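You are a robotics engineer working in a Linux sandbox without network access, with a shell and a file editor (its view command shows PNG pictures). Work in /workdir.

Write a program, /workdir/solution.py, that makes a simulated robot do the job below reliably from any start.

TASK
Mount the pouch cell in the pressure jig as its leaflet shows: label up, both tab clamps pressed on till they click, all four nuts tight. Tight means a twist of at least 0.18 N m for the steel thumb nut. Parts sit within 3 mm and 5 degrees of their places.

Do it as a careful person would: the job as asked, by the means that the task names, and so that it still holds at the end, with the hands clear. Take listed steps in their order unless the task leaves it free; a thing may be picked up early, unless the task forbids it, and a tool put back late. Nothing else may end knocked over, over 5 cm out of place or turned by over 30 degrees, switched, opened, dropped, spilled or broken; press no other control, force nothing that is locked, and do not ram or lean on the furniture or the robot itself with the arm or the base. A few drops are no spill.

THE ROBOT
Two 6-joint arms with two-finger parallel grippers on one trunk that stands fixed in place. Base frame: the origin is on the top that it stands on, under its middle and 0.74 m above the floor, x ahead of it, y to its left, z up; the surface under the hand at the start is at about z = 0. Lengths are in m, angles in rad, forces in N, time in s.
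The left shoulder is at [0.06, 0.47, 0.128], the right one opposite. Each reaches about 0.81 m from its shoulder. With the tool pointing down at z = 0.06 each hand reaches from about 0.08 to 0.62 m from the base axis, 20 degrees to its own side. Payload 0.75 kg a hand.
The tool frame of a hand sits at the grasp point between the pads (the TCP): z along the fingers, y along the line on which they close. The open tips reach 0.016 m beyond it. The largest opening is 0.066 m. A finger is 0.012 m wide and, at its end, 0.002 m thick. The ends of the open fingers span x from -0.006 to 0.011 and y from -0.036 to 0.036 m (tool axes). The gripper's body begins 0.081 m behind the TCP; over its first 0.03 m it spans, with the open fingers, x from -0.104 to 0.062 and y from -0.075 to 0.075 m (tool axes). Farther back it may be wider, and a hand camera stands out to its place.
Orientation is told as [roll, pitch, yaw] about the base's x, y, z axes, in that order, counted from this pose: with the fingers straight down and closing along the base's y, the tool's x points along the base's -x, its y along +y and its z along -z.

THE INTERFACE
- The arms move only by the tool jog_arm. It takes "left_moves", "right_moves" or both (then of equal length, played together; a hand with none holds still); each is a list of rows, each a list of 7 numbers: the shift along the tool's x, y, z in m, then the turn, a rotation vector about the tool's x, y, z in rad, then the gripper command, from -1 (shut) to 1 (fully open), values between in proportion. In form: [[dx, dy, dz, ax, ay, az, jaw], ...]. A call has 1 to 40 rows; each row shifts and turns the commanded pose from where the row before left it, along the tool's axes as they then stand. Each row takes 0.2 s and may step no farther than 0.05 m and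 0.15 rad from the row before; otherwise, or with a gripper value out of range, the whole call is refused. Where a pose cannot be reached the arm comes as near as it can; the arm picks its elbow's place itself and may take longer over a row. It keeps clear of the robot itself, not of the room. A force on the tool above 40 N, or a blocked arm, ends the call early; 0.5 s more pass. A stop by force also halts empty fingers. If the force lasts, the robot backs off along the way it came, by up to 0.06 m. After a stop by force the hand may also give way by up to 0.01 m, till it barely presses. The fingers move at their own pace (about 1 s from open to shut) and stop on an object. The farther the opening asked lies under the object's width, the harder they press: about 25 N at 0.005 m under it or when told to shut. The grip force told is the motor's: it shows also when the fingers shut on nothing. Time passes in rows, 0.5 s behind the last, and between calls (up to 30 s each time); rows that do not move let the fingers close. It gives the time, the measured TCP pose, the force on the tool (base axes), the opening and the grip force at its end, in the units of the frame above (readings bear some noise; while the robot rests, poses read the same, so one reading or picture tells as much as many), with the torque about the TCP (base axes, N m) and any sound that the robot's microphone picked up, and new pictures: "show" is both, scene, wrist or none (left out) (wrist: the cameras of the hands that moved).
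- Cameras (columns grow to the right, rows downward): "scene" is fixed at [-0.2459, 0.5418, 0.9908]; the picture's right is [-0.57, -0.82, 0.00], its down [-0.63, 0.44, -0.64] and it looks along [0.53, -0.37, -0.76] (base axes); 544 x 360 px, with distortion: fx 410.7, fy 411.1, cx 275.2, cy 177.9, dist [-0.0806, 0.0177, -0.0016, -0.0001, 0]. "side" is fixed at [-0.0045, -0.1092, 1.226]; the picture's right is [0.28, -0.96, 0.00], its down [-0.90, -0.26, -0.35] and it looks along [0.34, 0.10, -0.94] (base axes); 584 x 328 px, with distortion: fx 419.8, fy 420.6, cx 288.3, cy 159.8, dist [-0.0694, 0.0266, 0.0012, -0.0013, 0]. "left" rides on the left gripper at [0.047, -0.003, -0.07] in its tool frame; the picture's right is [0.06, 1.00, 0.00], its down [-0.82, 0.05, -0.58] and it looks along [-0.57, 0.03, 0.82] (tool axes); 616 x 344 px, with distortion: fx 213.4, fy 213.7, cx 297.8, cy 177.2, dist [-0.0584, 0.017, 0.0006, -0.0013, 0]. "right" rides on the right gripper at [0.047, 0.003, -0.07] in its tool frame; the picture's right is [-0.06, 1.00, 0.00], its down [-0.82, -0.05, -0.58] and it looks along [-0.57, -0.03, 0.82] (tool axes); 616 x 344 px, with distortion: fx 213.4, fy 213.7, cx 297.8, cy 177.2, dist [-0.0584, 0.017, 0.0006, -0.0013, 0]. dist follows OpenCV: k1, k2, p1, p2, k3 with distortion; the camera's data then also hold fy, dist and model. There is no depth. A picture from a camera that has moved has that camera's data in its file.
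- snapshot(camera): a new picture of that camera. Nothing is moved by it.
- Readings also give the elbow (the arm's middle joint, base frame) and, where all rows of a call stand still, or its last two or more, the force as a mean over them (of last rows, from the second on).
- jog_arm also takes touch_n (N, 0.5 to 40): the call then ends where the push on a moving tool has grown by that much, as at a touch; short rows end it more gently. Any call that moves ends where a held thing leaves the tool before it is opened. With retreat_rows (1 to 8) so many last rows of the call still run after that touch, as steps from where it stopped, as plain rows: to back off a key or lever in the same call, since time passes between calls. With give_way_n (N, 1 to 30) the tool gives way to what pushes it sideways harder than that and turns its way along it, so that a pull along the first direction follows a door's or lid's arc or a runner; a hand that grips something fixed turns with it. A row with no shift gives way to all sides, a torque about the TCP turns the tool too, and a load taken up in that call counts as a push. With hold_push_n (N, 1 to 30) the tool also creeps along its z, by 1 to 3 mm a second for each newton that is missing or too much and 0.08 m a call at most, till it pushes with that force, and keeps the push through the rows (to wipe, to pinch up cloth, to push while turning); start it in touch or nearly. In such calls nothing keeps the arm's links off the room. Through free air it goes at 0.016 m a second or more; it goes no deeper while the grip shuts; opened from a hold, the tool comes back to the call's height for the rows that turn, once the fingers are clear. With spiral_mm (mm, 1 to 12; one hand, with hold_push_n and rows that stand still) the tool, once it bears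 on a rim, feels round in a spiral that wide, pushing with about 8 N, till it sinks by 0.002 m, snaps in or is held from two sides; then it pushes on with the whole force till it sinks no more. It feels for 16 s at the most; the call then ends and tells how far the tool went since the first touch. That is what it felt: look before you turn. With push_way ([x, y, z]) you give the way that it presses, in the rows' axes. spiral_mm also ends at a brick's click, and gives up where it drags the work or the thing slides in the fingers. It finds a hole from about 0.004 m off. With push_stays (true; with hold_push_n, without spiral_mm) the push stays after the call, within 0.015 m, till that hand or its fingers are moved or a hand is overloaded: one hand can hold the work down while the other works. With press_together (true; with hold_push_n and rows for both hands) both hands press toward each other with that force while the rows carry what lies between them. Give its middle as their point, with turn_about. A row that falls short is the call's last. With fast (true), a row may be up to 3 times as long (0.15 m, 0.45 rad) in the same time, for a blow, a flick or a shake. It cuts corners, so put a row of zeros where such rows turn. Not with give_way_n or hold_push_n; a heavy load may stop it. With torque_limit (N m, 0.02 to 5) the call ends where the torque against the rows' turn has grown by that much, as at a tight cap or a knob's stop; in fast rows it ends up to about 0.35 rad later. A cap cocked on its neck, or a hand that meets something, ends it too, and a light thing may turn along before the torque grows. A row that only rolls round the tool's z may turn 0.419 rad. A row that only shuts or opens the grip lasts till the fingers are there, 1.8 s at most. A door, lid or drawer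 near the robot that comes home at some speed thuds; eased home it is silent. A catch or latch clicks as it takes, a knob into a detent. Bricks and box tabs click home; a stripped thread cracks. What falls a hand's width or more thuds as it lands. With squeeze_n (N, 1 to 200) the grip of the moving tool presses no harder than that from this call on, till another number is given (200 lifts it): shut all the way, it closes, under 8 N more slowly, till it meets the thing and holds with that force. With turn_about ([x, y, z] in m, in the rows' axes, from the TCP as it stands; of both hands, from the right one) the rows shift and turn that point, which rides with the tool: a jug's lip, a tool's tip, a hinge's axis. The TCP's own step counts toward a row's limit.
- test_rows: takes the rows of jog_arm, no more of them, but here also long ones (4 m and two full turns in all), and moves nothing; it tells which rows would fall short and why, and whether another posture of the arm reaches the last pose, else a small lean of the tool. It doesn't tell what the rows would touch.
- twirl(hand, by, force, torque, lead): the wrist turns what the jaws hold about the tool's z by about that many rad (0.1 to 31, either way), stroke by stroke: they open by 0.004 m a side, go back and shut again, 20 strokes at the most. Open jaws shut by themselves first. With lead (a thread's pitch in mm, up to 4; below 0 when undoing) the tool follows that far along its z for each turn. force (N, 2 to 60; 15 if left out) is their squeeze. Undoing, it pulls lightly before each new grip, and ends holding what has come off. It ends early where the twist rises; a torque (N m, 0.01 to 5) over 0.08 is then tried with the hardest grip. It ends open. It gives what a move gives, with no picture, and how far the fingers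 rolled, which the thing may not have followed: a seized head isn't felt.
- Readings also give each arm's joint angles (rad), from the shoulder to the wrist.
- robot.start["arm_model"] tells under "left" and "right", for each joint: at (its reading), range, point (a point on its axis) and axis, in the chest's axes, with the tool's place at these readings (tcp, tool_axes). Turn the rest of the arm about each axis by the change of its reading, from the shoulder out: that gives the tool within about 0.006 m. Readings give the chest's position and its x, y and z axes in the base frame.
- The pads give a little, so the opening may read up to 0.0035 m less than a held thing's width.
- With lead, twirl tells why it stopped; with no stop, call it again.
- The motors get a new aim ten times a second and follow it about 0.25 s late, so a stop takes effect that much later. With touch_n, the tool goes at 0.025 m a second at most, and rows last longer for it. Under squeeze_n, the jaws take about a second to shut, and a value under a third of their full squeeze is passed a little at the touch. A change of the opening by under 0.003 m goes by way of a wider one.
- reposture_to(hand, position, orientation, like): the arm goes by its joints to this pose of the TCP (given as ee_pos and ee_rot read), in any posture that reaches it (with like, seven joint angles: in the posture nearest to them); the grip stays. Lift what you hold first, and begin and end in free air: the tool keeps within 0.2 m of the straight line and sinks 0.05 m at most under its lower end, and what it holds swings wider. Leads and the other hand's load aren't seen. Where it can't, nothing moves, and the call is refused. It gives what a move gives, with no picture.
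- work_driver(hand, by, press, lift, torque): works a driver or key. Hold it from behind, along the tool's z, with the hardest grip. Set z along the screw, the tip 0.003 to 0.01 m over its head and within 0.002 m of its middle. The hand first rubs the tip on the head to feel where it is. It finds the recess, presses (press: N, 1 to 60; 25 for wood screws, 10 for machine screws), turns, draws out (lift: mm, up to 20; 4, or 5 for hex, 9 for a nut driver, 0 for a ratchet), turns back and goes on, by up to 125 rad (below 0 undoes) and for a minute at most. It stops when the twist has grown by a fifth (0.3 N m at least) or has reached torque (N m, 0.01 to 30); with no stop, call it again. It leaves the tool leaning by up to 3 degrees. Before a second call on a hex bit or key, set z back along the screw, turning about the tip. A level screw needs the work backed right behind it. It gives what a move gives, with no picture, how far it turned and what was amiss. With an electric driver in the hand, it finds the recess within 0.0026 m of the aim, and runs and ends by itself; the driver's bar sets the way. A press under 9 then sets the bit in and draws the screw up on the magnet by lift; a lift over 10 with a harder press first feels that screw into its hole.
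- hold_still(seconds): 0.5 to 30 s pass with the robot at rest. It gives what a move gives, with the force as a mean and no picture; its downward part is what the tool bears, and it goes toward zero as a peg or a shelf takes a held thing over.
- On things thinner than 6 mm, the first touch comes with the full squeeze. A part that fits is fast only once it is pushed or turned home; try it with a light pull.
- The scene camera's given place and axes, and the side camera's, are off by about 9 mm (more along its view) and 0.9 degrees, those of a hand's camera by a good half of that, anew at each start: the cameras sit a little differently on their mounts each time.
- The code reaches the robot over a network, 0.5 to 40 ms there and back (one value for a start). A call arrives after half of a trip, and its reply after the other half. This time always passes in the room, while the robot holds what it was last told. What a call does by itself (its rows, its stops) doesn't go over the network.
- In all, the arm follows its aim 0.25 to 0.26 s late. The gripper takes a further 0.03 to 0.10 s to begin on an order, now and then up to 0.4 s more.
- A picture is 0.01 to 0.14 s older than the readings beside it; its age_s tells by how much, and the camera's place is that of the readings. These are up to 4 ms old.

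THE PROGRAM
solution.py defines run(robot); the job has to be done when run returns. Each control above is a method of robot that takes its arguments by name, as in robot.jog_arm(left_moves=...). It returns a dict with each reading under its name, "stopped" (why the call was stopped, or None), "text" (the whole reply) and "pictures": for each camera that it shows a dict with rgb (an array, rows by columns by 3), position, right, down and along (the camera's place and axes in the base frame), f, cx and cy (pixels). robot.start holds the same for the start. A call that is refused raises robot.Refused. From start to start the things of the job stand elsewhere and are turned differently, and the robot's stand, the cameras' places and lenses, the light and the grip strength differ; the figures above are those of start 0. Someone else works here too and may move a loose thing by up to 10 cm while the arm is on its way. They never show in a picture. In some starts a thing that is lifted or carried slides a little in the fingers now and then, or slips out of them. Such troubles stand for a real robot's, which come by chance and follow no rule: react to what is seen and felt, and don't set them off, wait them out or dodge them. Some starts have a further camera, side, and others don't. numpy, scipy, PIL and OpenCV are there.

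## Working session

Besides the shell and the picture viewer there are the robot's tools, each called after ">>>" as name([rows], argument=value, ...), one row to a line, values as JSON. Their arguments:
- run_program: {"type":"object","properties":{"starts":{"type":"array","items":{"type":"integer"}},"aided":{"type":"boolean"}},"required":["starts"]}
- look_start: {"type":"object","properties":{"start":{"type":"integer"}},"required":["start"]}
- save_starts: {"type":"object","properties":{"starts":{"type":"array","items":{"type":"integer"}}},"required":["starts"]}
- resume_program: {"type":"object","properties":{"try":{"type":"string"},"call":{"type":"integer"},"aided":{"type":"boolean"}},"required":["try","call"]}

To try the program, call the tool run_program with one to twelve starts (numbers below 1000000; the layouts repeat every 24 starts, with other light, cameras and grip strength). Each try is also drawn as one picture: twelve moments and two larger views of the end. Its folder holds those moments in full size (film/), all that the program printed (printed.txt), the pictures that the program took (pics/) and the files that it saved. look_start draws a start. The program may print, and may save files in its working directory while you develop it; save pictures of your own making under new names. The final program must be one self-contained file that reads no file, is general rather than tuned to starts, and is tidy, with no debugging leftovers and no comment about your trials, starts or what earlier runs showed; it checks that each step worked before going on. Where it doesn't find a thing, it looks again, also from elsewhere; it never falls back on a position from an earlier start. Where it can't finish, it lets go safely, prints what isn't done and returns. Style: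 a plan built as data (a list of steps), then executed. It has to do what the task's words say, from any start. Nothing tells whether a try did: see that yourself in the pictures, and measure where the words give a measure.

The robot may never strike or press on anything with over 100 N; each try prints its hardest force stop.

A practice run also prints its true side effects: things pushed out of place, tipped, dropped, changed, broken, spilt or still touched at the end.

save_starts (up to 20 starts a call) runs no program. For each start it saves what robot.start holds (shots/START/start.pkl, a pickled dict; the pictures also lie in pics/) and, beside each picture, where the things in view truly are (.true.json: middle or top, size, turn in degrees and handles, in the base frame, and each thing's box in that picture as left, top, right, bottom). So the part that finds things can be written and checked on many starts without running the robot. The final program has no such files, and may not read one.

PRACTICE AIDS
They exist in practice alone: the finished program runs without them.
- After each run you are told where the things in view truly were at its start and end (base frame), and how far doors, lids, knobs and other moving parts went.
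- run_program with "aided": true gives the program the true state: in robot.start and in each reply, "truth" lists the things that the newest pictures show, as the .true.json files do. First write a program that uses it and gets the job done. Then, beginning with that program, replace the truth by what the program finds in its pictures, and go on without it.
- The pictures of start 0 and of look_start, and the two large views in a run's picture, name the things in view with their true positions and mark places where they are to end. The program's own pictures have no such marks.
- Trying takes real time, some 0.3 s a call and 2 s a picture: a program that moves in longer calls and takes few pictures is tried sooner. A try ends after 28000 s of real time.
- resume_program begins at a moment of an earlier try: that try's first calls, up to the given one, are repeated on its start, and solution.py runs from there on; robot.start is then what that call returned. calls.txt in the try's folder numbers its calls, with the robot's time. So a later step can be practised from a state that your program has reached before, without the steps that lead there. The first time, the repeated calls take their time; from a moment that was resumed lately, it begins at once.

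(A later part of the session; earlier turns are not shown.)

```bash
cd /workdir && cat src/40_* src/45_*
```

```text
# ---------------------------------------------------------------- fitting shapes to pictures

@dataclass
class Edges:
    """What was met on search lines across a shape's visible edge points."""
    points: np.ndarray
    pixels: np.ndarray
    across: np.ndarray      # each line's direction in the picture
    slopes: np.ndarray      # pixels along the line per shift and turn of the shape
    offsets: np.ndarray     # where on the line the picture has edges
    support: np.ndarray     # how clear each of them is, with the right colour inside
    pull: np.ndarray        # the same, but less where that colour goes on outside


def in_sight(view, points, blockers):
    """Pixels of points, and which of them none of the (shape, pose) blockers hides."""
    pixels, seen = view.pixels(points)
    ahead = unit(points - view.eye)
    for shape, pose in blockers:
        away = pose[:3, 3] - view.eye
        near = seen & (away @ away - (ahead @ away) ** 2 < shape.size ** 2)
        if near.any():
            back = inverse(pose)
            seen[near] = ~shape.hides(carry(back, points[near]), carry(back, view.eye))
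    return pixels, seen


def find_edges(view, shape, pose, blockers, reach):
    """Searches `reach` pixels either way across each visible edge point."""
    eye = carry(inverse(pose), view.eye)
    outline = shape.outline(eye)
    points = carry(pose, outline)
    pixels, seen = in_sight(view, points, [(shape, pose), *blockers])
    normals = np.cross(unit(outline - eye), shape.tangents)
    seen &= length(normals) > 0.2
    if not seen.any():
        return None
    outward = np.where((normals * (outline - shape.middles)).sum(1, keepdims=True) < 0, -1, 1)
    contour = (np.einsum("nij,nj->ni", shape.flanks, eye - outline).prod(1) < 0)[seen, None]
    points, pixels, normals = points[seen], pixels[seen], (outward * normals)[seen] @ pose[:3, :3].T
    across = normals @ view.camera[:3, :2]
    gain = view.rig.lens[0, 0] / ((points - view.eye) @ view.camera[:3, 2] * length(across))
    slopes = gain[:, None] * np.c_[normals, np.cross(points - pose[:3, 3], normals)]

    across = unit(across)
    steps = np.arange(-2 * reach - 3, 2 * reach + 4) / 2
    lanes = (across[:, ::-1] * [-1, 1])[:, None] * np.array([-1.0, 0, 1])[:, None]
    strips = view.sample((pixels[:, None] + lanes)[:, :, None] + across[:, None, None] * steps[:, None])
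    profile = strips.mean(1)
    change = ((profile[:, 3:-1] - profile[:, 1:-3]) ** 2 - (strips[:, 2] - strips[:, 0])[:, 2:-2] ** 2).mean(2)
    strength = np.sqrt(np.maximum(change, 0))
    before, peak, after = strength[:, :-2], strength[:, 1:-1], strength[:, 2:]
    offsets = steps[3:-3] + np.clip(0.25 * (after - before) / np.maximum(2 * peak - before - after, 1e-6), -1, 1)
    contrast = (peak / (2.5 + 0.04 * profile[:, 3:-3].mean(2))) ** 2 * (peak > before) * (peak >= after)
    painted = likeness(view.rig.hsv(profile), shape.paints[seen, None])
    support = contrast / (1 + contrast) * (0.25 + 0.75 * np.where(
        contour, painted[:, :-6], np.maximum(painted[:, :-6], painted[:, 6:])))
    return Edges(points, pixels, across, slopes, offsets, support, support * (1 - 0.65 * painted[:, 6:]))


def edges_in(views, shape, pose, blockers, reach):
    return [edges for view in views if (edges := find_edges(view, shape, pose, blockers, reach))]


def doubt_of(sideways_mm, up_mm, tilt_deg, turn_deg):
    """Covariance of a pose, as shift and turn in base axes."""
    return np.diag(np.r_[MM * np.array([sideways_mm, sideways_mm, up_mm]),
                         DEG * np.array([tilt_deg, tilt_deg, turn_deg])] ** 2)


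def fit(shape, pose, views, blockers, doubt, reaches=(6, 3, 2)):
    """The pose near the given one at which the shape's edges lie on those of the pictures."""
    guess, firmness = pose, np.linalg.inv(doubt)
    for reach in reaches:
        found = edges_in(views, shape, pose, blockers, reach)
        if not found:
            break
        slopes, offsets, pull = (np.vstack([getattr(edges, name) for edges in found])
                                 for name in ("slopes", "offsets", "pull"))
        strayed = np.r_[(pose - guess)[:3, 3], rotvec(pose[:3, :3] @ guess[:3, :3].T)]
        change = np.zeros(6)
        for width in np.geomspace(reach / 2, max(0.5, reach / 6), 8):
            shares = pull * np.exp(-0.5 * ((offsets - (slopes @ change)[:, None]) / width) ** 2)
            total = shares.sum(1) + 1e-9
            weighted = slopes.T * total / (total + 0.3) / (2 * width) ** 2
            change = np.linalg.solve(weighted @ slopes + firmness,
                                     weighted @ ((shares * offsets).sum(1) / total) - firmness @ strayed)
        pose = frame(pose[:3, 3] + change[:3], rot(change[3:]) @ pose[:3, :3])
    return pose


def agreement(shape, pose, views, blockers):
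    """How well the pictures show the shape's edges and colours at a pose, from 0 to 1."""
    found = edges_in(views, shape, pose, blockers, 2)
    met = np.concatenate([np.zeros(5)] + [(edges.support * np.exp(-0.5 * (edges.offsets / 0.8) ** 2)).max(1)
                                          for edges in found])
    names, numbers = np.unique(shape.colours, return_inverse=True)
    channels = np.array([list(COLOURS).index(name) for name in names])
    counts, right = np.full(len(names), 1e-6), np.zeros(len(names))
    for view in views:
        pixels, seen = in_sight(view, carry(pose, shape.spots), [(shape, pose), *blockers])
        column, row = pixels[seen].round().astype(int).T
        counts += np.bincount(numbers[seen], minlength=len(names))
        right += np.bincount(numbers[seen], view.tints[row, column, channels[numbers[seen]]] / 255, len(names))
    return met.mean() * np.exp(np.average(np.log(0.1 + 0.9 * right / counts), weights=np.sqrt(counts)))


def calibrate(rig, views, matches, anchor=None):
    """Finds the joint and mount errors under which the rays of matched features meet.

    An anchor, a (shape, pose) of known size, fixes the scale better. Gives the number of features that agree.
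    """
    first, second, rays_a, rays_b = matches
    marks = []
    for view in views if anchor else []:
        if edges := find_edges(view, *anchor, [], 2):
            best = np.argmax(edges.pull / (1 + edges.offsets ** 2), axis=1)[:, None]
            clear = np.take_along_axis(edges.support, best, 1)[:, 0] > 0.5
            pixels = edges.pixels + edges.across * np.take_along_axis(edges.offsets, best, 1)
            marks.append((view, edges.points[clear], pixels[clear], edges.across[clear]))

    def misses(errors):
        rig.adopt(errors[:12])
        for each in views:
            each.place()
        cameras = np.array([each.camera for each in views])
        a = np.einsum("nij,nj->ni", cameras[first, :3, :3], rays_a)
        b = np.einsum("nij,nj->ni", cameras[second, :3, :3], rays_b)
        base = cameras[second, :3, 3] - cameras[first, :3, 3]
        across_a, across_b = np.cross(base, a), np.cross(base, b)
        gaps = [rig.lens[0, 0] * (across_a * b).sum(1) / np.hypot(length(across_a), length(across_b))]
        for each, points, seen_at, across in marks:
            image = carry(each.projection @ twist(errors[12:]), points)
            gaps.append(0.4 * ((image[:, :2] / image[:, 2:] - seen_at) * across).sum(1))
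        return np.concatenate(gaps)

    doubt = np.array([0.002, 0.03, 0.03, 0.06, 0.05, 0.05] + [0.004] * 3 + [0.007] * 3 + [0.1] * 6)
    errors = np.r_[rig.errors, np.zeros(6)]
    for scale in [*np.geomspace(12, 0.35, 0 if anchor else 16), *[0.35] * 5]:
        miss = misses(errors)
        slope = np.array([misses(errors + step) - miss for step in 1e-6 * np.eye(18)]) / 1e-6
        weighted = slope / (scale * (1 + (miss / (2 * scale)) ** 2)) ** 2
        errors = errors - np.linalg.solve(weighted @ slope.T + np.diag(doubt ** -2),
                                          weighted @ miss + errors / doubt ** 2)
    return np.count_nonzero(np.abs(misses(errors)[:len(first)]) < 0.6)


# ---------------------------------------------------------------- searching

class Evidence:
    """For a grid of points over the table: how far the views agree on each colour there."""

    CELL, LAYER, LAYERS, RIM = 2 * MM, 3 * MM, 14, 50

    def __init__(self, views, low, high):
        self.low = np.array(low)
        columns, rows = ((np.array(high) - low) / self.CELL).astype(int) + 1
        self.places = self.low + self.CELL * np.dstack(np.meshgrid(range(columns), range(rows)))
        sums = np.zeros((self.LAYERS, rows, columns, len(COLOURS)), np.float32)
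        for view in views:
            steepness = np.maximum(-view.rig.pixel_rays @ np.float32(view.camera[2, :3]), 0)
            weight = (view.open_pixels() > 0) * steepness ** 4 * np.float32(0.25 / view.eye[2]) ** 2
            planes = view.tints * weight[..., None]
            for level, layer in enumerate(sums):
                grid = [[self.CELL, 0, low[0]], [0, self.CELL, low[1]], [0, 0, level * self.LAYER], [0, 0, 1]]
                layer += cv2.warpPerspective(planes, view.projection @ grid, (columns, rows),
                                             flags=cv2.INTER_LINEAR | cv2.WARP_INVERSE_MAP)
        total = sums[..., list(COLOURS).index("mirror")] / 255 + 0.02
        self.shares = {colour: np.pad(np.uint8(sums[..., i] / total), [(0, 0)] + 2 * [(self.RIM, self.RIM)])
                       for i, colour in enumerate(COLOURS)}

    def mean(self, colour, points):
        """For each place: the mean share of the colour at these offsets from it."""
        rows, columns = self.places.shape[:2]
        total = np.zeros((rows, columns), np.uint16)
        for x, y, z in np.round(points / [self.CELL, self.CELL, self.LAYER]).astype(int) + [self.RIM, self.RIM, 0]:
            total += self.shares[colour][min(max(z, 0), self.LAYERS - 1), y:y + rows, x:x + columns]
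        return total / np.float32(255 * len(points))

    def match(self, shape, pose):
        """For each place: how like the shape, lying so, the colours are."""
        seen = ~shape.hides(shape.spots, carry(inverse(pose), 10 * UP))
        spots, colours = carry(pose, shape.spots[seen]), shape.colours[seen]
        names, counts = np.unique(colours, return_counts=True)
        weights = np.float32(counts ** 0.3 / (counts ** 0.3).sum())
        score = np.prod([(self.mean(name, thinned(spots[colours == name], 50)) + 0.02) ** weight
                         for name, weight in zip(names, weights)], axis=0)
        outline, main = carry(pose, shape.skin), names[counts.argmax()]
        around = outline[np.argmax(outline @ spokes(12).T, axis=0)] + 7 * MM * spokes(12)
        around[:, 2] = outline[:, 2].max()
        return score if main == "metal" else score * (1 - 0.8 * self.mean(main, around))

    def proposals(self, kind, free, count):
        """Groups of likely poses at the `count` likeliest of the free places."""
        peaks = []
        for rest, floor in itertools.product(kind.rests(), (0.0, MAT_TOP)):
            pose = shifted(rest, floor * UP)
            score = cv2.GaussianBlur(self.match(kind.shape, pose), (0, 0), 0.6) * free
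            for _ in range(count):
                _, best, _, (x, y) = cv2.minMaxLoc(score)
                peaks.append((best, self.places[y, x], shifted(pose, [*self.places[y, x], 0])))
                cv2.circle(score, (x, y), 7, 0, -1)
        groups = []
        for best, place, pose in sorted(peaks, key=lambda peak: -peak[0]):
            poses = next((poses for middle, poses in groups if length(middle - place) < 14 * MM), None)
            if poses is not None:
                poses.append(pose)
            elif best > 0.15:
                groups.append((place, [pose]))
        return [poses for _, poses in groups[:count]]

    def mat_poses(self):
        """Both ways in which the mat can lie on the largest patch of its colour."""
        blue = cv2.morphologyEx(np.uint8(self.mean("mat", MAT_TOP * UP[None]) > 0.5), cv2.MORPH_OPEN, np.ones((5, 5)))
        outlines = cv2.findContours(blue, cv2.RETR_EXTERNAL, cv2.CHAIN_APPROX_SIMPLE)[0]
        if not outlines:
            raise Trouble("the kit mat is not in sight")
        middle, (width, depth), degrees = cv2.minAreaRect(max(outlines, key=cv2.contourArea))
        return [frame([*(self.low + self.CELL * np.array(middle)), 0],
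                      about(2, (degrees + 90 * (width > depth) + flip) * DEG)) for flip in (0, 180)]


def thinned(points, count):
    return points[np.random.default_rng(0).permutation(len(points))[:count]]


@dataclass(eq=False)
class Body:
    kind: Kind
    pose: np.ndarray
    score: float = 0.0
    seat: np.ndarray = None     # once mounted, its pose on the jig

    @property
    def middle(self):
        return carry(self.pose, self.kind.shape.middle)

    @property
    def skin(self):
        return carry(self.pose, self.kind.shape.skin)

    def distance(self, points):
        return self.kind.shape.distance(carry(inverse(self.pose), points))


class Bench:
    """What is known to lie where."""

    CONVINCING = 0.2

    def __init__(self, mat, shoulder):
        self.mat = mat
        self.bodies = [mat, Body(Kind("robot", 1, robot_shape(shoulder), 2 * np.pi), np.eye(4))]

    def loose(self, kind):
        return [body for body in self.bodies if body.kind is kind and body.seat is None]

    def near(self, place, reach, but=None):
        """(shape, pose) of the bodies that come within reach of a place."""
        return [(body.kind.shape, body.pose) for body in self.bodies
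                if body is not but and length((body.pose[:3, 3] - place)[:2]) < reach + body.kind.shape.size]

    def shown(self, body, views):
        return agreement(body.kind.shape, body.pose, views, self.near(body.middle, 0.06, body))

    def floor(self, points):
        """The height of the table or the mat under points."""
        return MAT_TOP * (np.abs(carry(inverse(self.mat.pose), points)[..., :2]) < MAT_HALF).all(-1)

    def hover(self, kind, pose):
        """How far a part at this pose is above what it should rest on."""
        skin = carry(pose, kind.shape.skin)
        return (skin[:, 2] - self.floor(skin + 1.5 * MM * np.sign(skin - self.mat.middle))).min() - kind.foot

    def laid_flat(self, kind, pose):
        """The nearest pose in which the part lies in one of its usual ways."""
        ups = [pose[:3, :3] @ kind.lying(*way)[2, :3] for way in kind.ways]
        middle = carry(pose, kind.shape.middle)
        pose = frame(middle, rot(np.cross(max(ups, key=lambda up: up[2]), UP))) @ shifted(pose, -middle)
        return shifted(pose, -self.hover(kind, pose) * UP)

    def examine(self, kind, poses, views, but=None):
        """The resting body that fits best when starting from the first few different ones among the poses."""
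        blockers = self.near(poses[0][:3, 3], 0.06, but)
        distinct, found = [], []
        for pose in poses:
            pose = shifted(pose, -self.hover(kind, pose) * UP)
            if len(distinct) < 1 + 2 * len(kind.ways) and not any(alike(kind, pose, other) for other in distinct):
                distinct.append(pose)
        for pose in distinct:
            free = kind.righted(fit(kind.shape, pose, views, blockers, doubt_of(5, 2.5, 8, 12)))
            flat = fit(kind.shape, self.laid_flat(kind, free), views, blockers, doubt_of(3, 0.3, 0.4, 8), (3, 2))
            for fitted, credit in ((free, 0.93), (flat, 1.0)):
                credit /= 1 + (self.hover(kind, fitted) / (5 * MM)) ** 2
                found.append(Body(kind, kind.righted(fitted), credit * agreement(kind.shape, fitted, views, blockers)))
        return max(found, key=lambda body: body.score)

    def search(self, kind, evidence, views):
        """Adds those of a kind that are still missing, as far as the views show them."""
        missing = kind.count - sum(body.kind is kind for body in self.bodies)
        if not missing:
            return
        free = np.ones(evidence.places.shape[:2], np.uint8)
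        for body in self.bodies:
            for piece in body.kind.shape.pieces[body.kind is MAT:]:
                cells = (carry(body.pose, piece.points)[:, :2] - evidence.low) / evidence.CELL
                cv2.fillConvexPoly(free, cv2.convexHull(cells.round().astype(np.int32)), 0)
        found = [self.examine(kind, poses, best_views(views, carry(poses[0], kind.shape.spots), 4))
                 for poses in evidence.proposals(kind, free, missing + 2)]
        self.last=found #DBG
        for body in sorted(found, key=lambda body: -body.score):
            free = all(other.distance(body.middle[None])[0] > 2 * MM for other in self.bodies if other.kind is not MAT)
            if missing and free and body.score > self.CONVINCING:
                self.bodies.append(body)
                missing -= 1


def alike(kind, pose, other):
    turn = inverse(other) @ pose
    angle = length(rotvec(turn[:3, :3])) if kind.period else lean(turn)
    return length(carry(turn, kind.shape.middle) - kind.shape.middle) < 8 * MM and angle < 20 * DEG


def best_views(views, points, count):
    def worth(view):
        return view.pixels(points)[1].mean() * view.eye[2] / length(view.eye - points.mean(0)) ** 3

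    return sorted(views, key=worth)[-count:]


def level_on_mat(rig, views):
    """Finds the mat and shifts the frame so that the table under it lies level at height zero."""
    poses = [fit(MAT.shape, pose, views, [], doubt_of(5, 8, 1.5, 1), (12, 6, 3, 2))
             for pose in Evidence(views, *WORK_AREA).mat_poses()]
    seen = max(poses, key=lambda pose: agreement(MAT.shape, pose, views, []))
    level = frame(seen[:3, 3] * [1, 1, 0], about(2, heading(seen)))
    rig.stand = level @ inverse(seen) @ rig.stand
    for view in views:
        view.place()
    return Body(MAT, level)
```

```bash
cd /workdir && cat src/50_* src/60_*
```

```text
# ---------------------------------------------------------------- choosing grips

WIDEST = 0.066
STEEPEST = 56 * DEG
LIFT = 0.04
SQUEEZE = 0.008             # so far under a part's width the fingers press their hardest
WAIST_ROOM = 0.093          # the robot keeps the hand this far from the arm's upright axis
LEAFLET_SLANT = 60 * DEG    # it leans back from somewhere behind the mat
CLUTTER_HEIGHT = 0.085      # allowed for on either side of the mat


@dataclass
class Grip:
    hold: np.ndarray        # the tool's pose in the part's frame
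    width: float
    gape: float             # the opening with which the fingers come down
    end: np.ndarray         # the part's pose where it is let go
    cost: float             # how awkward it is to take the part so


@functools.cache
def holds(kind):
    """All ways to hold a kind: the tool poses in its frame, the widths, and which of them serve to mount it."""
    found = []
    for pinch in kind.pinches:
        square = about(2, np.pi / 2 * (not pinch.axis)) @ about(0, np.pi / 2 * (pinch.axis == 2))
        spins = [turned(yaw) for yaw in np.arange(0, 360, 15 if pinch.axis is None else 360) * DEG]
        flips = [0] if len(spins) > 1 else [0, np.pi]
        for spin, flip, pitch in itertools.product(spins, flips, np.arange(0, 360, 5) * DEG):
            pose = (spin @ frame(MM * np.array(pinch.point), square @ about(1, pitch) @ about(2, flip))
                    @ frame((-pinch.ahead * MM, 0, -PINCH_DEPTH)))
            if hand(round(pinch.width) + 6).distance(carry(inverse(pose), kind.shape.skin)).min() > 1.5 * MM:
                found.append((pose, pinch.width * MM, pinch.mounts and pose[2, 2] < -0.999))
    return [np.array(column) for column in zip(*found)]


class Planner:
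    """Weighs tool poses by reach, slant and room round the hand."""

    def __init__(self, rig, bench, part):
        self.rig, self.part, self.mat, self.floor = rig, part, bench.mat.pose, bench.floor
        skins = np.vstack([body.skin for body in bench.bodies if body is not part])
        self.obstacles = skins[skins[:, 2] > MAT_TOP + 0.5 * MM]
        on_mat = carry(inverse(self.mat), (part or bench.mat).skin)
        self.fence = np.maximum(MAT_HALF + MM * np.array([25, 38]),
                                [on_mat[:, 0].max() + 15 * MM, np.abs(on_mat[:, 1]).max() + 3 * MM])

    def room(self, tool, gape):
        """How near the hand comes to things, to the table, or to what may stand beyond the mat."""
        shape = hand(round(gape / MM))
        points = carry(tool, shape.points)
        height = points[:, 2] - self.floor(points - MM * np.sign(points - self.mat[:3, 3]))
        if height.min() < 0.5 * MM:
            return -np.inf
        x, y, z = carry(inverse(self.mat), points).T
        inside = np.minimum(self.fence[0] - x + z / np.tan(LEAFLET_SLANT),
                            np.maximum(self.fence[1] - np.abs(y), z - CLUTTER_HEIGHT))
        near = self.obstacles[length((self.obstacles - tool[:3, 3])[:, :2]) < 0.1 + 1.5 * self.obstacles[:, 2]]
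        from_waist = self.rig.kinematics.distance(points[shape.points[:, 2] < -0.05]).min() - WAIST_ROOM
        return min(inside.min(), from_waist, height[shape.points[:, 2] < -0.05].min(),
                   shape.distance(carry(inverse(tool), near)).min() if len(near) else 1)

    def passage(self, tool, gape, load):
        """The room round the hand and, if `load` gives its pose in the tool frame, round the held part."""
        room = min(self.room(tool, gape), tool[2, 3] - 22 * MM)
        if load is not None:
            part = Body(self.part.kind, tool @ load)
            near = self.obstacles[length(self.obstacles - part.middle) < 0.12]
            room = min(room, part.skin[:, 2].min() - MAT_TOP, *np.sort(part.distance(near))[:1])
        return room

    def strain(self, tool):
        """The cost of a pose for the arm alone; it has to be reached from above."""
        q = self.rig.joints(tool)
        if q is None or self.rig.joints(shifted(tool, LIFT * UP)) is None:
            return np.inf
        return ((lean(tool) / (30 * DEG)) ** 2 + (tool[2, 1] / 0.25) ** 2 + 0.15 * q[5] ** 2 + 0.3 * q[3] ** 2
                + 0.6 * (q[2] < 0.65))

    def viewpoints(self):
        """Three tool poses close over the part, with the camera on different sides of it."""
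        middle = self.part.middle
        for pitch, roll, distance, side in sorted(
                itertools.product(np.arange(-45, 70, 5) * DEG, (0, -0.3, 0.3), (0.08, 0.11, 0.14), (0, -1, 1)),
                key=lambda choice: np.abs(choice) @ [1, 1.5, 8, 0.3]):
            over = pointing_down(middle, self.rig.kinematics.bearing(middle), pitch, roll) @ frame((0, 0, -distance))
            poses = [over @ turned(side + turn * (1.9 - 0.7 * abs(side))) for turn in (-1, 0, 1)]
            if (all(self.rig.joints(pose) is not None for pose in poses)
                    and all(self.room(pose, WIDEST) > 12 * MM for pose in poses)):
                return poses
        raise Trouble(f"the {self.part.kind.name} cannot be looked at closely")

    def choose(self, ends, straight):
        """The best grip with which the part can be taken and brought to one of the (pose, cost) ends."""
        poses, widths, mounting = holds(self.part.kind)
        tools = self.part.pose @ poses
        usable = (tools[:, 2, 2] < -np.cos(STEEPEST)) & (np.abs(tools[:, 2, 1]) < 0.5) & (mounting | (not straight))
        best, least = None, 40.0
        for strain, i in sorted((self.strain(tools[i]), i) for i in np.flatnonzero(usable)):
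            options = [(cost + self.strain(end @ poses[i]), end) for end, cost in ends
                       if strain + cost < least and (end @ poses[i])[2, 2] < -np.cos(STEEPEST)]
            options = sorted(options, key=first)[:6]
            if not options or strain + options[0][0] >= least:
                continue
            taking, tool, gape = self.approach(tools[i], widths[i], -tools[i][:3, 2] if straight else UP)
            hold = inverse(self.part.pose) @ tool
            for cost, end in options:
                cost += strain + taking
                if cost < least and (cost := cost + crowding(self.room(end @ hold, widths[i] + 4 * MM))) < least:
                    best, least = Grip(hold, widths[i], gape, end, strain + taking), cost
        return best

    def approach(self, tool, width, upward):
        """The cost, pose and opening for a pinch; where room is short it is taken higher and opened less."""
        best = (np.inf, tool, width)
        for (rise, shallow), (slack, narrow) in itertools.product(((0, 0), (1.6, 0.7), (3.2, 2.5)),
                                                                  ((15, 0), (10, 0.3), (6, 1))):
            if shallow + narrow < best[0] and width + slack * MM < WIDEST + MM:
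                raised, gape = shifted(tool, rise * MM * upward), width + slack * MM
                best = min(best, (shallow + narrow + crowding(self.room(raised, gape)), raised, gape), key=first)
        return best

    def stopovers(self):
        """(pose, cost) for each way to set the part down so that it can be taken better."""
        kind, spot = self.part.kind, frame(self.free_spot())
        return [(spot @ turned(yaw) @ kind.lying(axis, degrees + flip), 8 * (rank > 0))
                for rank, (axis, degrees) in enumerate(kind.ways)
                for flip in ((0,) if kind.period else (0, 180)) for yaw in np.arange(0, 360, 30) * DEG]

    def landing(self, grip):
        """The best pose in which to set the part down as it is now held."""
        options = [(cost + self.strain(end @ grip.hold), end) for end, cost in self.stopovers()]
        options = [(cost + crowding(self.room(shifted(end @ grip.hold, 2 * MM * UP), grip.width + 4 * MM)), end)
                   for cost, end in sorted(options, key=first)[:12]]
        spot, middle = self.free_spot(), self.part.middle
        as_held = (turned(self.rig.kinematics.bearing(spot) - self.rig.kinematics.bearing(middle))
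                   @ shifted(self.part.pose, -middle))
        lowest = min(carry(as_held, self.part.kind.shape.skin)[:, 2].min(),
                     carry(as_held @ grip.hold, hand(round(grip.width / MM)).points)[:, 2].min())
        return min([*options, (30, shifted(as_held, spot + (MM - lowest) * UP))], key=first)[1]

    def free_spot(self):
        """A level place within easy reach, far from all things and near the part."""
        grid = np.array([[x, y, 0] for x in np.arange(0.1, 0.5, 0.01) for y in np.arange(0, 0.48, 0.01)])
        gap = cKDTree(self.obstacles[:, :2]).query(grid[:, :2])[0]
        tall = cKDTree(self.obstacles[self.obstacles[:, 2] > 0.05, :2]).query(grid[:, :2])[0]
        edge = np.abs((np.abs(carry(inverse(self.mat), grid)[:, :2]) - MAT_HALF).max(1))
        reach = self.rig.kinematics.distance(grid)
        worth = np.minimum(gap, 0.06) + 0.5 * np.minimum(tall, 0.12) - 0.06 * length(grid - self.part.middle)
        spot = grid[np.argmax(worth - (edge < 0.028) - (reach > 0.5) - (reach < 0.22))]
        return spot + self.floor(spot) * UP


def crowding(room):
    return 5 * np.exp(-max(room, -0.1) / (2.5 * MM)) + 0.5 * np.exp(-max(room, 0) / (10 * MM))


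def first(pair):
    return pair[0]


# ---------------------------------------------------------------- moving the arm

class Arm:
    """Drives the soft, sticking joints to true tool poses."""

    # For each joint, in rad: a fixed share and a share for each metre of reach.
    STICKING = 0.001 * np.array([[2.2, -2, 7.5, 2.3, 3.5, 2.3], [0, 33, 0, 0, 0, 0]])
    SAG = 0.001 * np.array([[0, -2, 8.5, 0, -1, 0], [0, 45, 0, 0, 0, 0]])

    def __init__(self, robot):
        self.robot = robot
        self.rig = Rig(robot.start)
        self.jaws = WIDEST
        self.aim = None             # the joint angles last commanded
        self.bias = np.zeros(6)     # by how much the tool has lately had to be aimed off, as shift and turn
        self.sounds = []
        self.note(robot.start)

    def note(self, reply):
        self.reply = reply
        self.q = self.rig.kinematics.read(reply)
        self.opening = reply[HAND + "_opening"]
        self.sounds += re.findall(r"\w+", " ".join(re.findall(r"heard: (.*)", reply["text"])))
        if 'heard' in reply['text']: log('   HEARD',re.findall(r"heard: (.*)", reply["text"]),NCALL) #DBG

    def resync(self):
        """Makes the commanded pose, from which the rows count, a known one."""
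        self.aim, self.bias = self.q, np.zeros(6)
        self.note(self.robot.reposture_to(hand=HAND, position=self.reply[HAND + "_ee_pos"],
                                          orientation=self.reply[HAND + "_ee_rot"],
                                          like=self.reply[HAND + "_joint angles"]))

    @property
    def tool(self):
        return self.rig.tool(self.q)

    @property
    def wrist_torque(self):
        """The torque with which the last joint turns clockwise, its own friction included."""
        return -self.rig.kinematics.forward(self.q)[:3, 2] @ self.reply[HAND + "_torque"]

    def joints(self, pose):
        q = self.rig.joints(pose, 0.02)
        if q is None:
            raise Trouble("the arm does not reach the pose it needs")
        return q

    def aim_for(self, q, change=0.0):
        """The command that brings the joints to q when they move by that change, or keeps them there."""
        kinematics = self.rig.kinematics
        slope = kinematics.jacobian(q)
        off = np.linalg.solve(slope.T @ slope + 1e-3 * np.eye(6), slope.T @ self.bias)
        load = [1, kinematics.distance(carry(kinematics.forward(q), (0, 0, -0.12)))]
        return q + off - load @ self.SAG + load @ self.STICKING * np.clip(change / 0.002, -1, 1)

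    def play(self, aims, **options):
        """One row for each set of commanded joint angles."""
        poses = [self.rig.kinematics.forward(q) for q in [self.aim, *aims]]
        jaw = float(np.clip(2 * self.jaws / WIDEST - 1, -1, 1))
        longest = np.array([0.049, 0.149]) * (3 if options.get("fast") else 1)
        rows = []
        for start, goal in zip(poses, poses[1:]):
            count = int((length(untwist(inverse(start) @ goal).reshape(2, 3)) / longest).max()) + 1
            stops = [between(start, goal, i / count) for i in range(count + 1)]
            rows += [[*untwist(inverse(a) @ b).round(9).tolist(), jaw] for a, b in zip(stops, stops[1:])]
        for i in range(0, len(rows), 40):
            self.note(self.robot.jog_arm(**{HAND + "_moves": rows[i:i + 40]}, **options))
            if self.reply["stopped"] or "out of reach" in self.reply["text"]:
                self.aim = self.q
                log('   STOP',NCALL,self.reply['text'].split('\n')[-1][:300]) #DBG
                raise Trouble("the arm did not get through: " + (self.reply["stopped"] or "out of reach"))
        self.aim = self.q if "now the measured" in self.reply["text"] else aims[-1]

    def look(self):
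        return View(self.rig, {**self.reply, "pictures": self.robot.snapshot(camera=HAND)["pictures"]})

    def swing(self, *poses, step=0.04, turn=0.36):
        """Moves quickly through poses in free air, by the joints."""
        way = [self.q]
        for pose in poses:
            start, goal = way[-1], self.joints(pose)
            tools = [self.rig.tool(q) for q in np.linspace(start, goal, 9)]
            hops = np.array([untwist(inverse(a) @ b) for a, b in zip(tools, tools[1:])])
            count = int(8 * max(length(hops[:, :3]).max() / step, length(hops[:, 3:]).max() / turn)) + 1
            way += list(np.linspace(start, goal, count + 1)[1:])
        self.follow(way, fast=True)

    def follow(self, way, before=0, after=0, **options):
        """Leads the joints along a way, with still rows before and after; then the lead is taken back."""
        aims = [self.aim_for(b, 3 * (b - a)) for a, b in zip(way, way[1:])]
        self.play([self.aim] * before + aims + aims[-1:] + [self.aim_for(way[-1])] * (1 + after), **options)

    def line(self, start, goal, step):
        move = untwist(inverse(start) @ goal)
        count = int(max(length(move[:3]) / step, length(move[3:]) / 0.08)) + 1
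        way = [self.rig.joints(between(start, goal, i / count), 0.02) for i in range(1, count)]
        return [q for q in way if q is not None] + [self.joints(goal)]

    def push(self, goal, step=4 * MM):
        """Moves along a straight line on which something may be touched."""
        self.follow([self.q, *self.line(self.tool, goal, step)])

    def glide(self, *goals, step=8 * MM):
        """Moves along straight lines through free air, and learns from the outcome how to aim."""
        poses = [self.tool, *goals]
        self.follow([self.q] + [q for a, b in zip(poses, goals) for q in self.line(a, b, step)])
        GL.append((len(goals),self.miss(goals[-1]),self.bias.copy(),self.q,self.reply['t'])) #DBG
        short, turn = (goals[-1] - self.tool)[:3, 3], rotvec(goals[-1][:3, :3] @ self.tool[:3, :3].T)
        self.bias += np.r_[short * np.clip(np.abs(short) / (2 * MM), 0.4, 0.85), 0.2 * turn]
        self.bias = np.clip(self.bias, -0.01, 0.01)

    def miss(self, goal):
        """How far the point between the fingertips is from where the goal would put it."""
        return (self.tool - goal)[:3] @ (0, 0, PINCH_DEPTH, 1)

    def settle(self, goal, within):
        """Comes down on a pose again and again until the fingertips are true to it."""
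        for _ in range(4):
            if length(self.miss(goal) * [1, 1, 0.4]) < within:
                break
            self.glide(shifted(goal, 5 * MM * UP), shifted(goal, 5 * MM * UP), goal, step=4 * MM)
        log('   settle',_,self.miss(goal)/MM,'bias',self.bias[:3]*1e3) #DBG

    def open(self, opening):
        """Brings the fingers to an opening, or onto what is between them."""
        self.jaws = min(opening, WIDEST)
        for _ in range(3):
            self.play([self.aim] * 2)
            squeezing = self.opening > self.jaws and self.reply[HAND + "_gripper_force"] > 12
            if squeezing or abs(self.opening - self.jaws) < MM:
                break
```

```bash
cd /workdir && cat src/70_*
```

```text
# ---------------------------------------------------------------- looking, taking and carrying

# Poses from which the table is surveyed: bearing and reach from the shoulder, height, turn, pitch and roll.
SURVEY = [(-0.4, 0.48, 0.16, 0.7, -0.3, 0), (-0.3, 0.36, 0.15, 0.7, -0.45, 0), (0.0, 0.36, 0.15, -0.7, -0.45, 0),
          (-0.5, 0.45, 0.18, -1.3, -0.1, 0.25), (-0.75, 0.42, 0.2, -2.2, -0.1, 0), (-1.1, 0.2, 0.15, 0, -0.45, 0),
          (-1.45, 0.33, 0.22, -0.3, -0.35, 0), (-1.3, 0.44, 0.16, -0.3, -0.45, 0), (-1.25, 0.5, 0.15, -0.4, -0.3, 0),
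          (-1.2, 0.55, 0.18, -0.7, 0.15, 0), (-1.0, 0.55, 0.2, -0.7, 0.25, 0), (-0.8, 0.6, 0.15, 0, 0.3, 0),
          (-0.8, 0.55, 0.18, 0, 0.15, 0), (-1.0, 0.5, 0.18, 1.2, -0.1, -0.25), (-0.7, 0.42, 0.2, 2.7, -0.1, 0),
          (-0.75, 0.34, 0.17, 1.2, -0.2, 0.3), (-0.6, 0.2, 0.17, 0.4, -0.4, 0), (-0.8, 0.36, 0.3, 0, -0.15, 0)]

# Ways in which a part may have slid between the fingertips, in the tool frame; the first is not at all.
SLIDES = [frame((x * MM, 0, PINCH_DEPTH + z * MM), about(1, degrees * DEG)) @ frame((0, 0, -PINCH_DEPTH))
          for degrees in (0, -12, 12, -26, 26) for x, z in ((0, 0), (-4, 0), (4, 0), (0, 4))]


class Handler:
    """Finds, takes and carries parts."""

    def __init__(self, robot):
        self.arm = Arm(robot)
        self.rig = self.arm.rig
        self.bench = None
        self.held = None        # the body between the fingers
        self.grip = None

    def tour(self, nudge=0.0):
        """Pictures of the whole work area; a nudge takes them from other places."""
        views = []
        for bearing, reach, height, turn, pitch, roll in SURVEY:
            place = self.rig.kinematics.shoulder * [1, 1, 0] + about(2, bearing) @ [reach - abs(nudge) / 15, 0, height]
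            self.arm.swing(pointing_down(place, bearing + turn + nudge, pitch, roll))
            views.append(self.arm.look())
        return views

    def get_bearings(self):
        """Learns the errors of the arm and its camera, and where all things lie."""
        self.arm.resync()
        views = self.tour()
        self.rig.balance(views)
        matches = match_features(views)
        if calibrate(self.rig, views, matches) < 150:
            raise Trouble("the pictures of the table do not fit together")
        self.bench = Bench(level_on_mat(self.rig, views), self.rig.kinematics.shoulder)
        self.bench.search(JIG, Evidence(views, *WORK_AREA), views)
        for jig in self.bench.loose(JIG):
            calibrate(self.rig, views, matches, (JIG.shape, fit(JIG.shape, jig.pose, views, [], doubt_of(2, 2, 2, 2))))
        self.bench = Bench(level_on_mat(self.rig, views), self.rig.kinematics.shoulder)
        self.take_stock(views)

    def take_stock(self, views):
        """Forgets the loose parts that are no longer where they were, and searches for all missing ones."""
        for body in [body for kind in KINDS[1:] for body in self.bench.loose(kind)]:
            if self.bench.shown(body, best_views(views, body.skin, 4)) < Bench.CONVINCING:
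                self.bench.bodies.remove(body)
        evidence = Evidence(views, *WORK_AREA)
        for kind in KINDS:
            self.bench.search(kind, evidence, views)
            log(kind.name,[(b.middle[:2]/MM,round(b.score,2).__float__()) for b in self.bench.loose(kind)]) #DBG

    def raised(self, pose, height):
        """Poses that lead straight up to a height, drawn in where the reach ends."""
        poses = []
        for z in np.linspace(pose[2, 3], height, int(max(0, height - pose[2, 3]) / 0.03 + 1.9))[1:]:
            pose = shifted(pose, (z - pose[2, 3]) * UP)
            inward = 5 * MM * unit((self.rig.kinematics.shoulder - pose[:3, 3]) * [1, 1, 0])
            pose = next((drawn for n in range(12) if self.rig.joints(drawn := shifted(pose, n * inward)) is not None),
                        pose)
            poses.append(pose)
        return poses

    def travel(self, goal):
        """Goes to a pose by the lowest way that leaves room round the hand and its load."""
        planner = Planner(self.rig, self.bench, self.held)
        start, gape = self.arm.tool, max(self.arm.opening, self.arm.jaws)
        load = self.held and inverse(self.grip.hold)
        ends = [(pose[:3, 3], planner.passage(pose, gape, load) - 3 * MM) for pose in (start, goal)]

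        def clear(tool):
            needed = min(15 * MM, *(room + 0.25 * length(tool[:3, 3] - place) for place, room in ends))
            return planner.passage(tool, gape, load) > needed

        for height in (0.0, 0.08, 0.12, 0.16, 0.2):
            up, down = self.raised(start, height), [goal, *self.raised(goal, height)][::-1]
            across = np.linspace(self.arm.joints(up[-1]) if up else self.arm.q, self.arm.joints(down[0]), 25)
            if all(clear(self.rig.tool(q)) for q in across):
                break
        corners = [*up, *up[-1:], *down[:-1][:1], *down]
        self.arm.swing(*corners, step=0.031 if self.held else 0.04)

    def look_round(self, body):
        """Three close pictures of a body from different sides."""
        self.arm.jaws = WIDEST
        poses = Planner(self.rig, self.bench, body).viewpoints()
        views = []
        for pose in sorted(poses, key=lambda pose: -self.arm.q[5] * self.rig.joints(pose)[5]):
            self.travel(pose)
            views.append(self.arm.look())
        return views

    def inspect(self, body):
        """Finds a loose body anew in close pictures; gives None if it is not there."""
        views = self.look_round(body)
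        self.bench.bodies.remove(body)
        evidence = Evidence(views, body.middle[:2] - 0.05, body.middle[:2] + 0.05)
        free = length(evidence.places - body.middle[:2]) < 0.03
        found = max((self.bench.examine(body.kind, poses, views)
                     for poses in [[body.pose], *evidence.proposals(body.kind, free, 1)]), key=lambda each: each.score)
        log(' inspect',body.kind.name,found.middle/MM,'moved',(found.middle-body.middle)/MM,'lean %.0f score %.2f'%(lean(found.pose)/DEG,found.score));SHOW(views,found) #DBG
        if found.score < Bench.CONVINCING:
            return None
        self.bench.bodies.append(found)
        return found

    def find(self, kind):
        """A loose part of a kind, freshly seen; the table is surveyed again while none is."""
        for nudge in (None, 0.0, 0.2, -0.2):
            if nudge is not None:
                self.clear_off()
                self.take_stock(self.tour(nudge))
            for body in sorted(self.bench.loose(kind), key=lambda each: -each.score):
                if body := self.inspect(body):
                    return body
        raise Trouble(f"no loose {kind.name} is in sight")

    def clear_off(self):
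        """Draws the empty hand up above everything."""
        if poses := self.raised(self.arm.tool, 0.17):
            self.arm.swing(*poses)
        self.arm.jaws = WIDEST

    def confirm(self, body):
        """Looks whether a body is still in its place, and sharpens its pose."""
        view = self.arm.look()
        blockers = self.bench.near(body.middle, 0.06, body)
        pose = fit(body.kind.shape, body.pose, [view], blockers, doubt_of(2, 0.3, 0.5, 3))
        score = agreement(body.kind.shape, pose, [view], blockers)
        log('  confirm',(pose-body.pose)[:3,3]/MM,'%.2f'%score) #DBG
        body.pose = pose
        SHOW([view],body) #DBG
        if score < 0.5 * body.score:
            raise Trouble(f"the {body.kind.name} is no longer where it was")

    def take(self, body, grip):
        """Closes the fingers on a body and lifts it."""
        arm = self.arm
        arm.jaws = grip.gape
        self.travel(shifted(body.pose @ grip.hold, LIFT * UP))
        if abs(arm.opening - grip.gape) > 1.5 * MM:
            arm.open(grip.gape)
        self.confirm(body)
        arm.glide(shifted(body.pose @ grip.hold, 0.6 * LIFT * UP))
        arm.glide(shifted(body.pose @ grip.hold, 4 * MM * UP))
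        self.confirm(body)
        arm.settle(body.pose @ grip.hold, 0.7 * MM)
        arm.open(grip.width - SQUEEZE)
        grip.hold = inverse(body.pose) @ arm.tool
        self.held, self.grip = body, grip
        log('  closed %.1f %.1fN'%(arm.opening/MM,arm.reply['left_gripper_force'])) #DBG
        if not self.holding():
            raise Trouble(f"the fingers have not closed on the {body.kind.name} as they should")
        arm.glide(*self.raised(arm.tool, arm.tool[2, 3] + 0.9 * LIFT))
        self.check_hold(arm.look())

    def holding(self):
        return -4.5 * MM < self.arm.opening - self.grip.width < 2.5 * MM

    def check_hold(self, view):
        """Measures how the held part sits in the fingers; gives the angle by which it has turned in them."""
        body, grip, shape = self.held, self.grip, self.held.kind.shape
        if not self.holding():
            raise Trouble(f"the fingers do not hold the {body.kind.name} as they should")
        found = []
        for slide in SLIDES:
            pose = fit(shape, view.tool @ slide @ inverse(grip.hold), [view], [], doubt_of(2, 1, 4, 4), (8, 4, 2, 2))
            found.append((agreement(shape, pose, [view], []), pose))
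            if found[0][0] > 0.8 * body.score:
                break
        score, pose = max(found, key=first)
        d=untwist(grip.hold@inverse(view.tool)@pose);log('  hold',d[:3]/MM,d[3:]/DEG,'%.2f/%.2f n%d'%(score,found[0][0],len(found)),'open %.1f'%(self.arm.opening/MM),NCALL);SHOW([view],Body(body.kind,pose)) #DBG
        if score < 0.7 * Bench.CONVINCING:
            raise Trouble(f"the {body.kind.name} is not to be seen in the fingers")
        before, grip.hold = grip.hold, inverse(pose) @ view.tool
        body.pose, body.score = pose, score
        return length(untwist(inverse(before) @ grip.hold)[3:])

    def let_go(self, slack, rise=LIFT):
        """Opens the fingers a little and draws them off upward."""
        self.held.pose = self.arm.tool @ inverse(self.grip.hold)
        self.held = None
        self.arm.open(self.grip.width + slack)
        self.arm.glide(*self.raised(self.arm.tool, self.arm.tool[2, 3] + rise), step=12 * MM)

    def set_down(self):
        """Puts the held part on a free place."""
        for _ in range(3):
            end = Planner(self.rig, self.bench, self.held).landing(self.grip)
            self.travel(shifted(end @ self.grip.hold, LIFT * UP))
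            if self.check_hold(self.arm.look()) < 4 * DEG:
                break
        self.arm.glide(shifted(end @ self.grip.hold, 6 * MM * UP))
        self.arm.push(end @ self.grip.hold)
        self.let_go(12 * MM)

    def fetch(self, kind, seat):
        """Gets a part into the fingers, square for its seat; awkward ones are first set down handily."""
        body = self.find(kind)
        for _ in range(4):
            planner = Planner(self.rig, self.bench, body)
            direct = planner.choose([(seat @ spin, 0) for spin in kind.spins()], True)
            detour = None if direct and direct.cost < 6 else planner.choose(planner.stopovers(), False)
            log(' plan',direct and round(direct.cost,1),detour and (round(detour.cost,1).item(),round(lean(body.pose@detour.hold)/DEG))) #DBG
            if direct and (not detour or direct.cost < detour.cost + 4):
                return self.take(body, direct)
            if not detour:
                break
            self.take(body, detour)
            self.set_down()
            body = self.inspect(body) or self.find(kind)
        body.score = 0.0
        raise Trouble(f"there is no way to grip the {kind.name}")

    def recover(self):
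        """Gets the hand empty and above everything after an attempt that went wrong."""
        arm = self.arm
        if self.held:
            self.held.pose = arm.tool @ inverse(self.grip.hold)
            if not self.holding():
                self.held.pose = self.bench.laid_flat(self.held.kind, self.held.pose)
                self.held = None
        if not self.held:
            arm.open(arm.opening + 8 * MM)
        for pose in self.raised(arm.tool, 0.16)[-1:]:
            arm.push(pose, 10 * MM)
        arm.resync()
        if self.held:
            self.set_down()
        self.clear_off()
```

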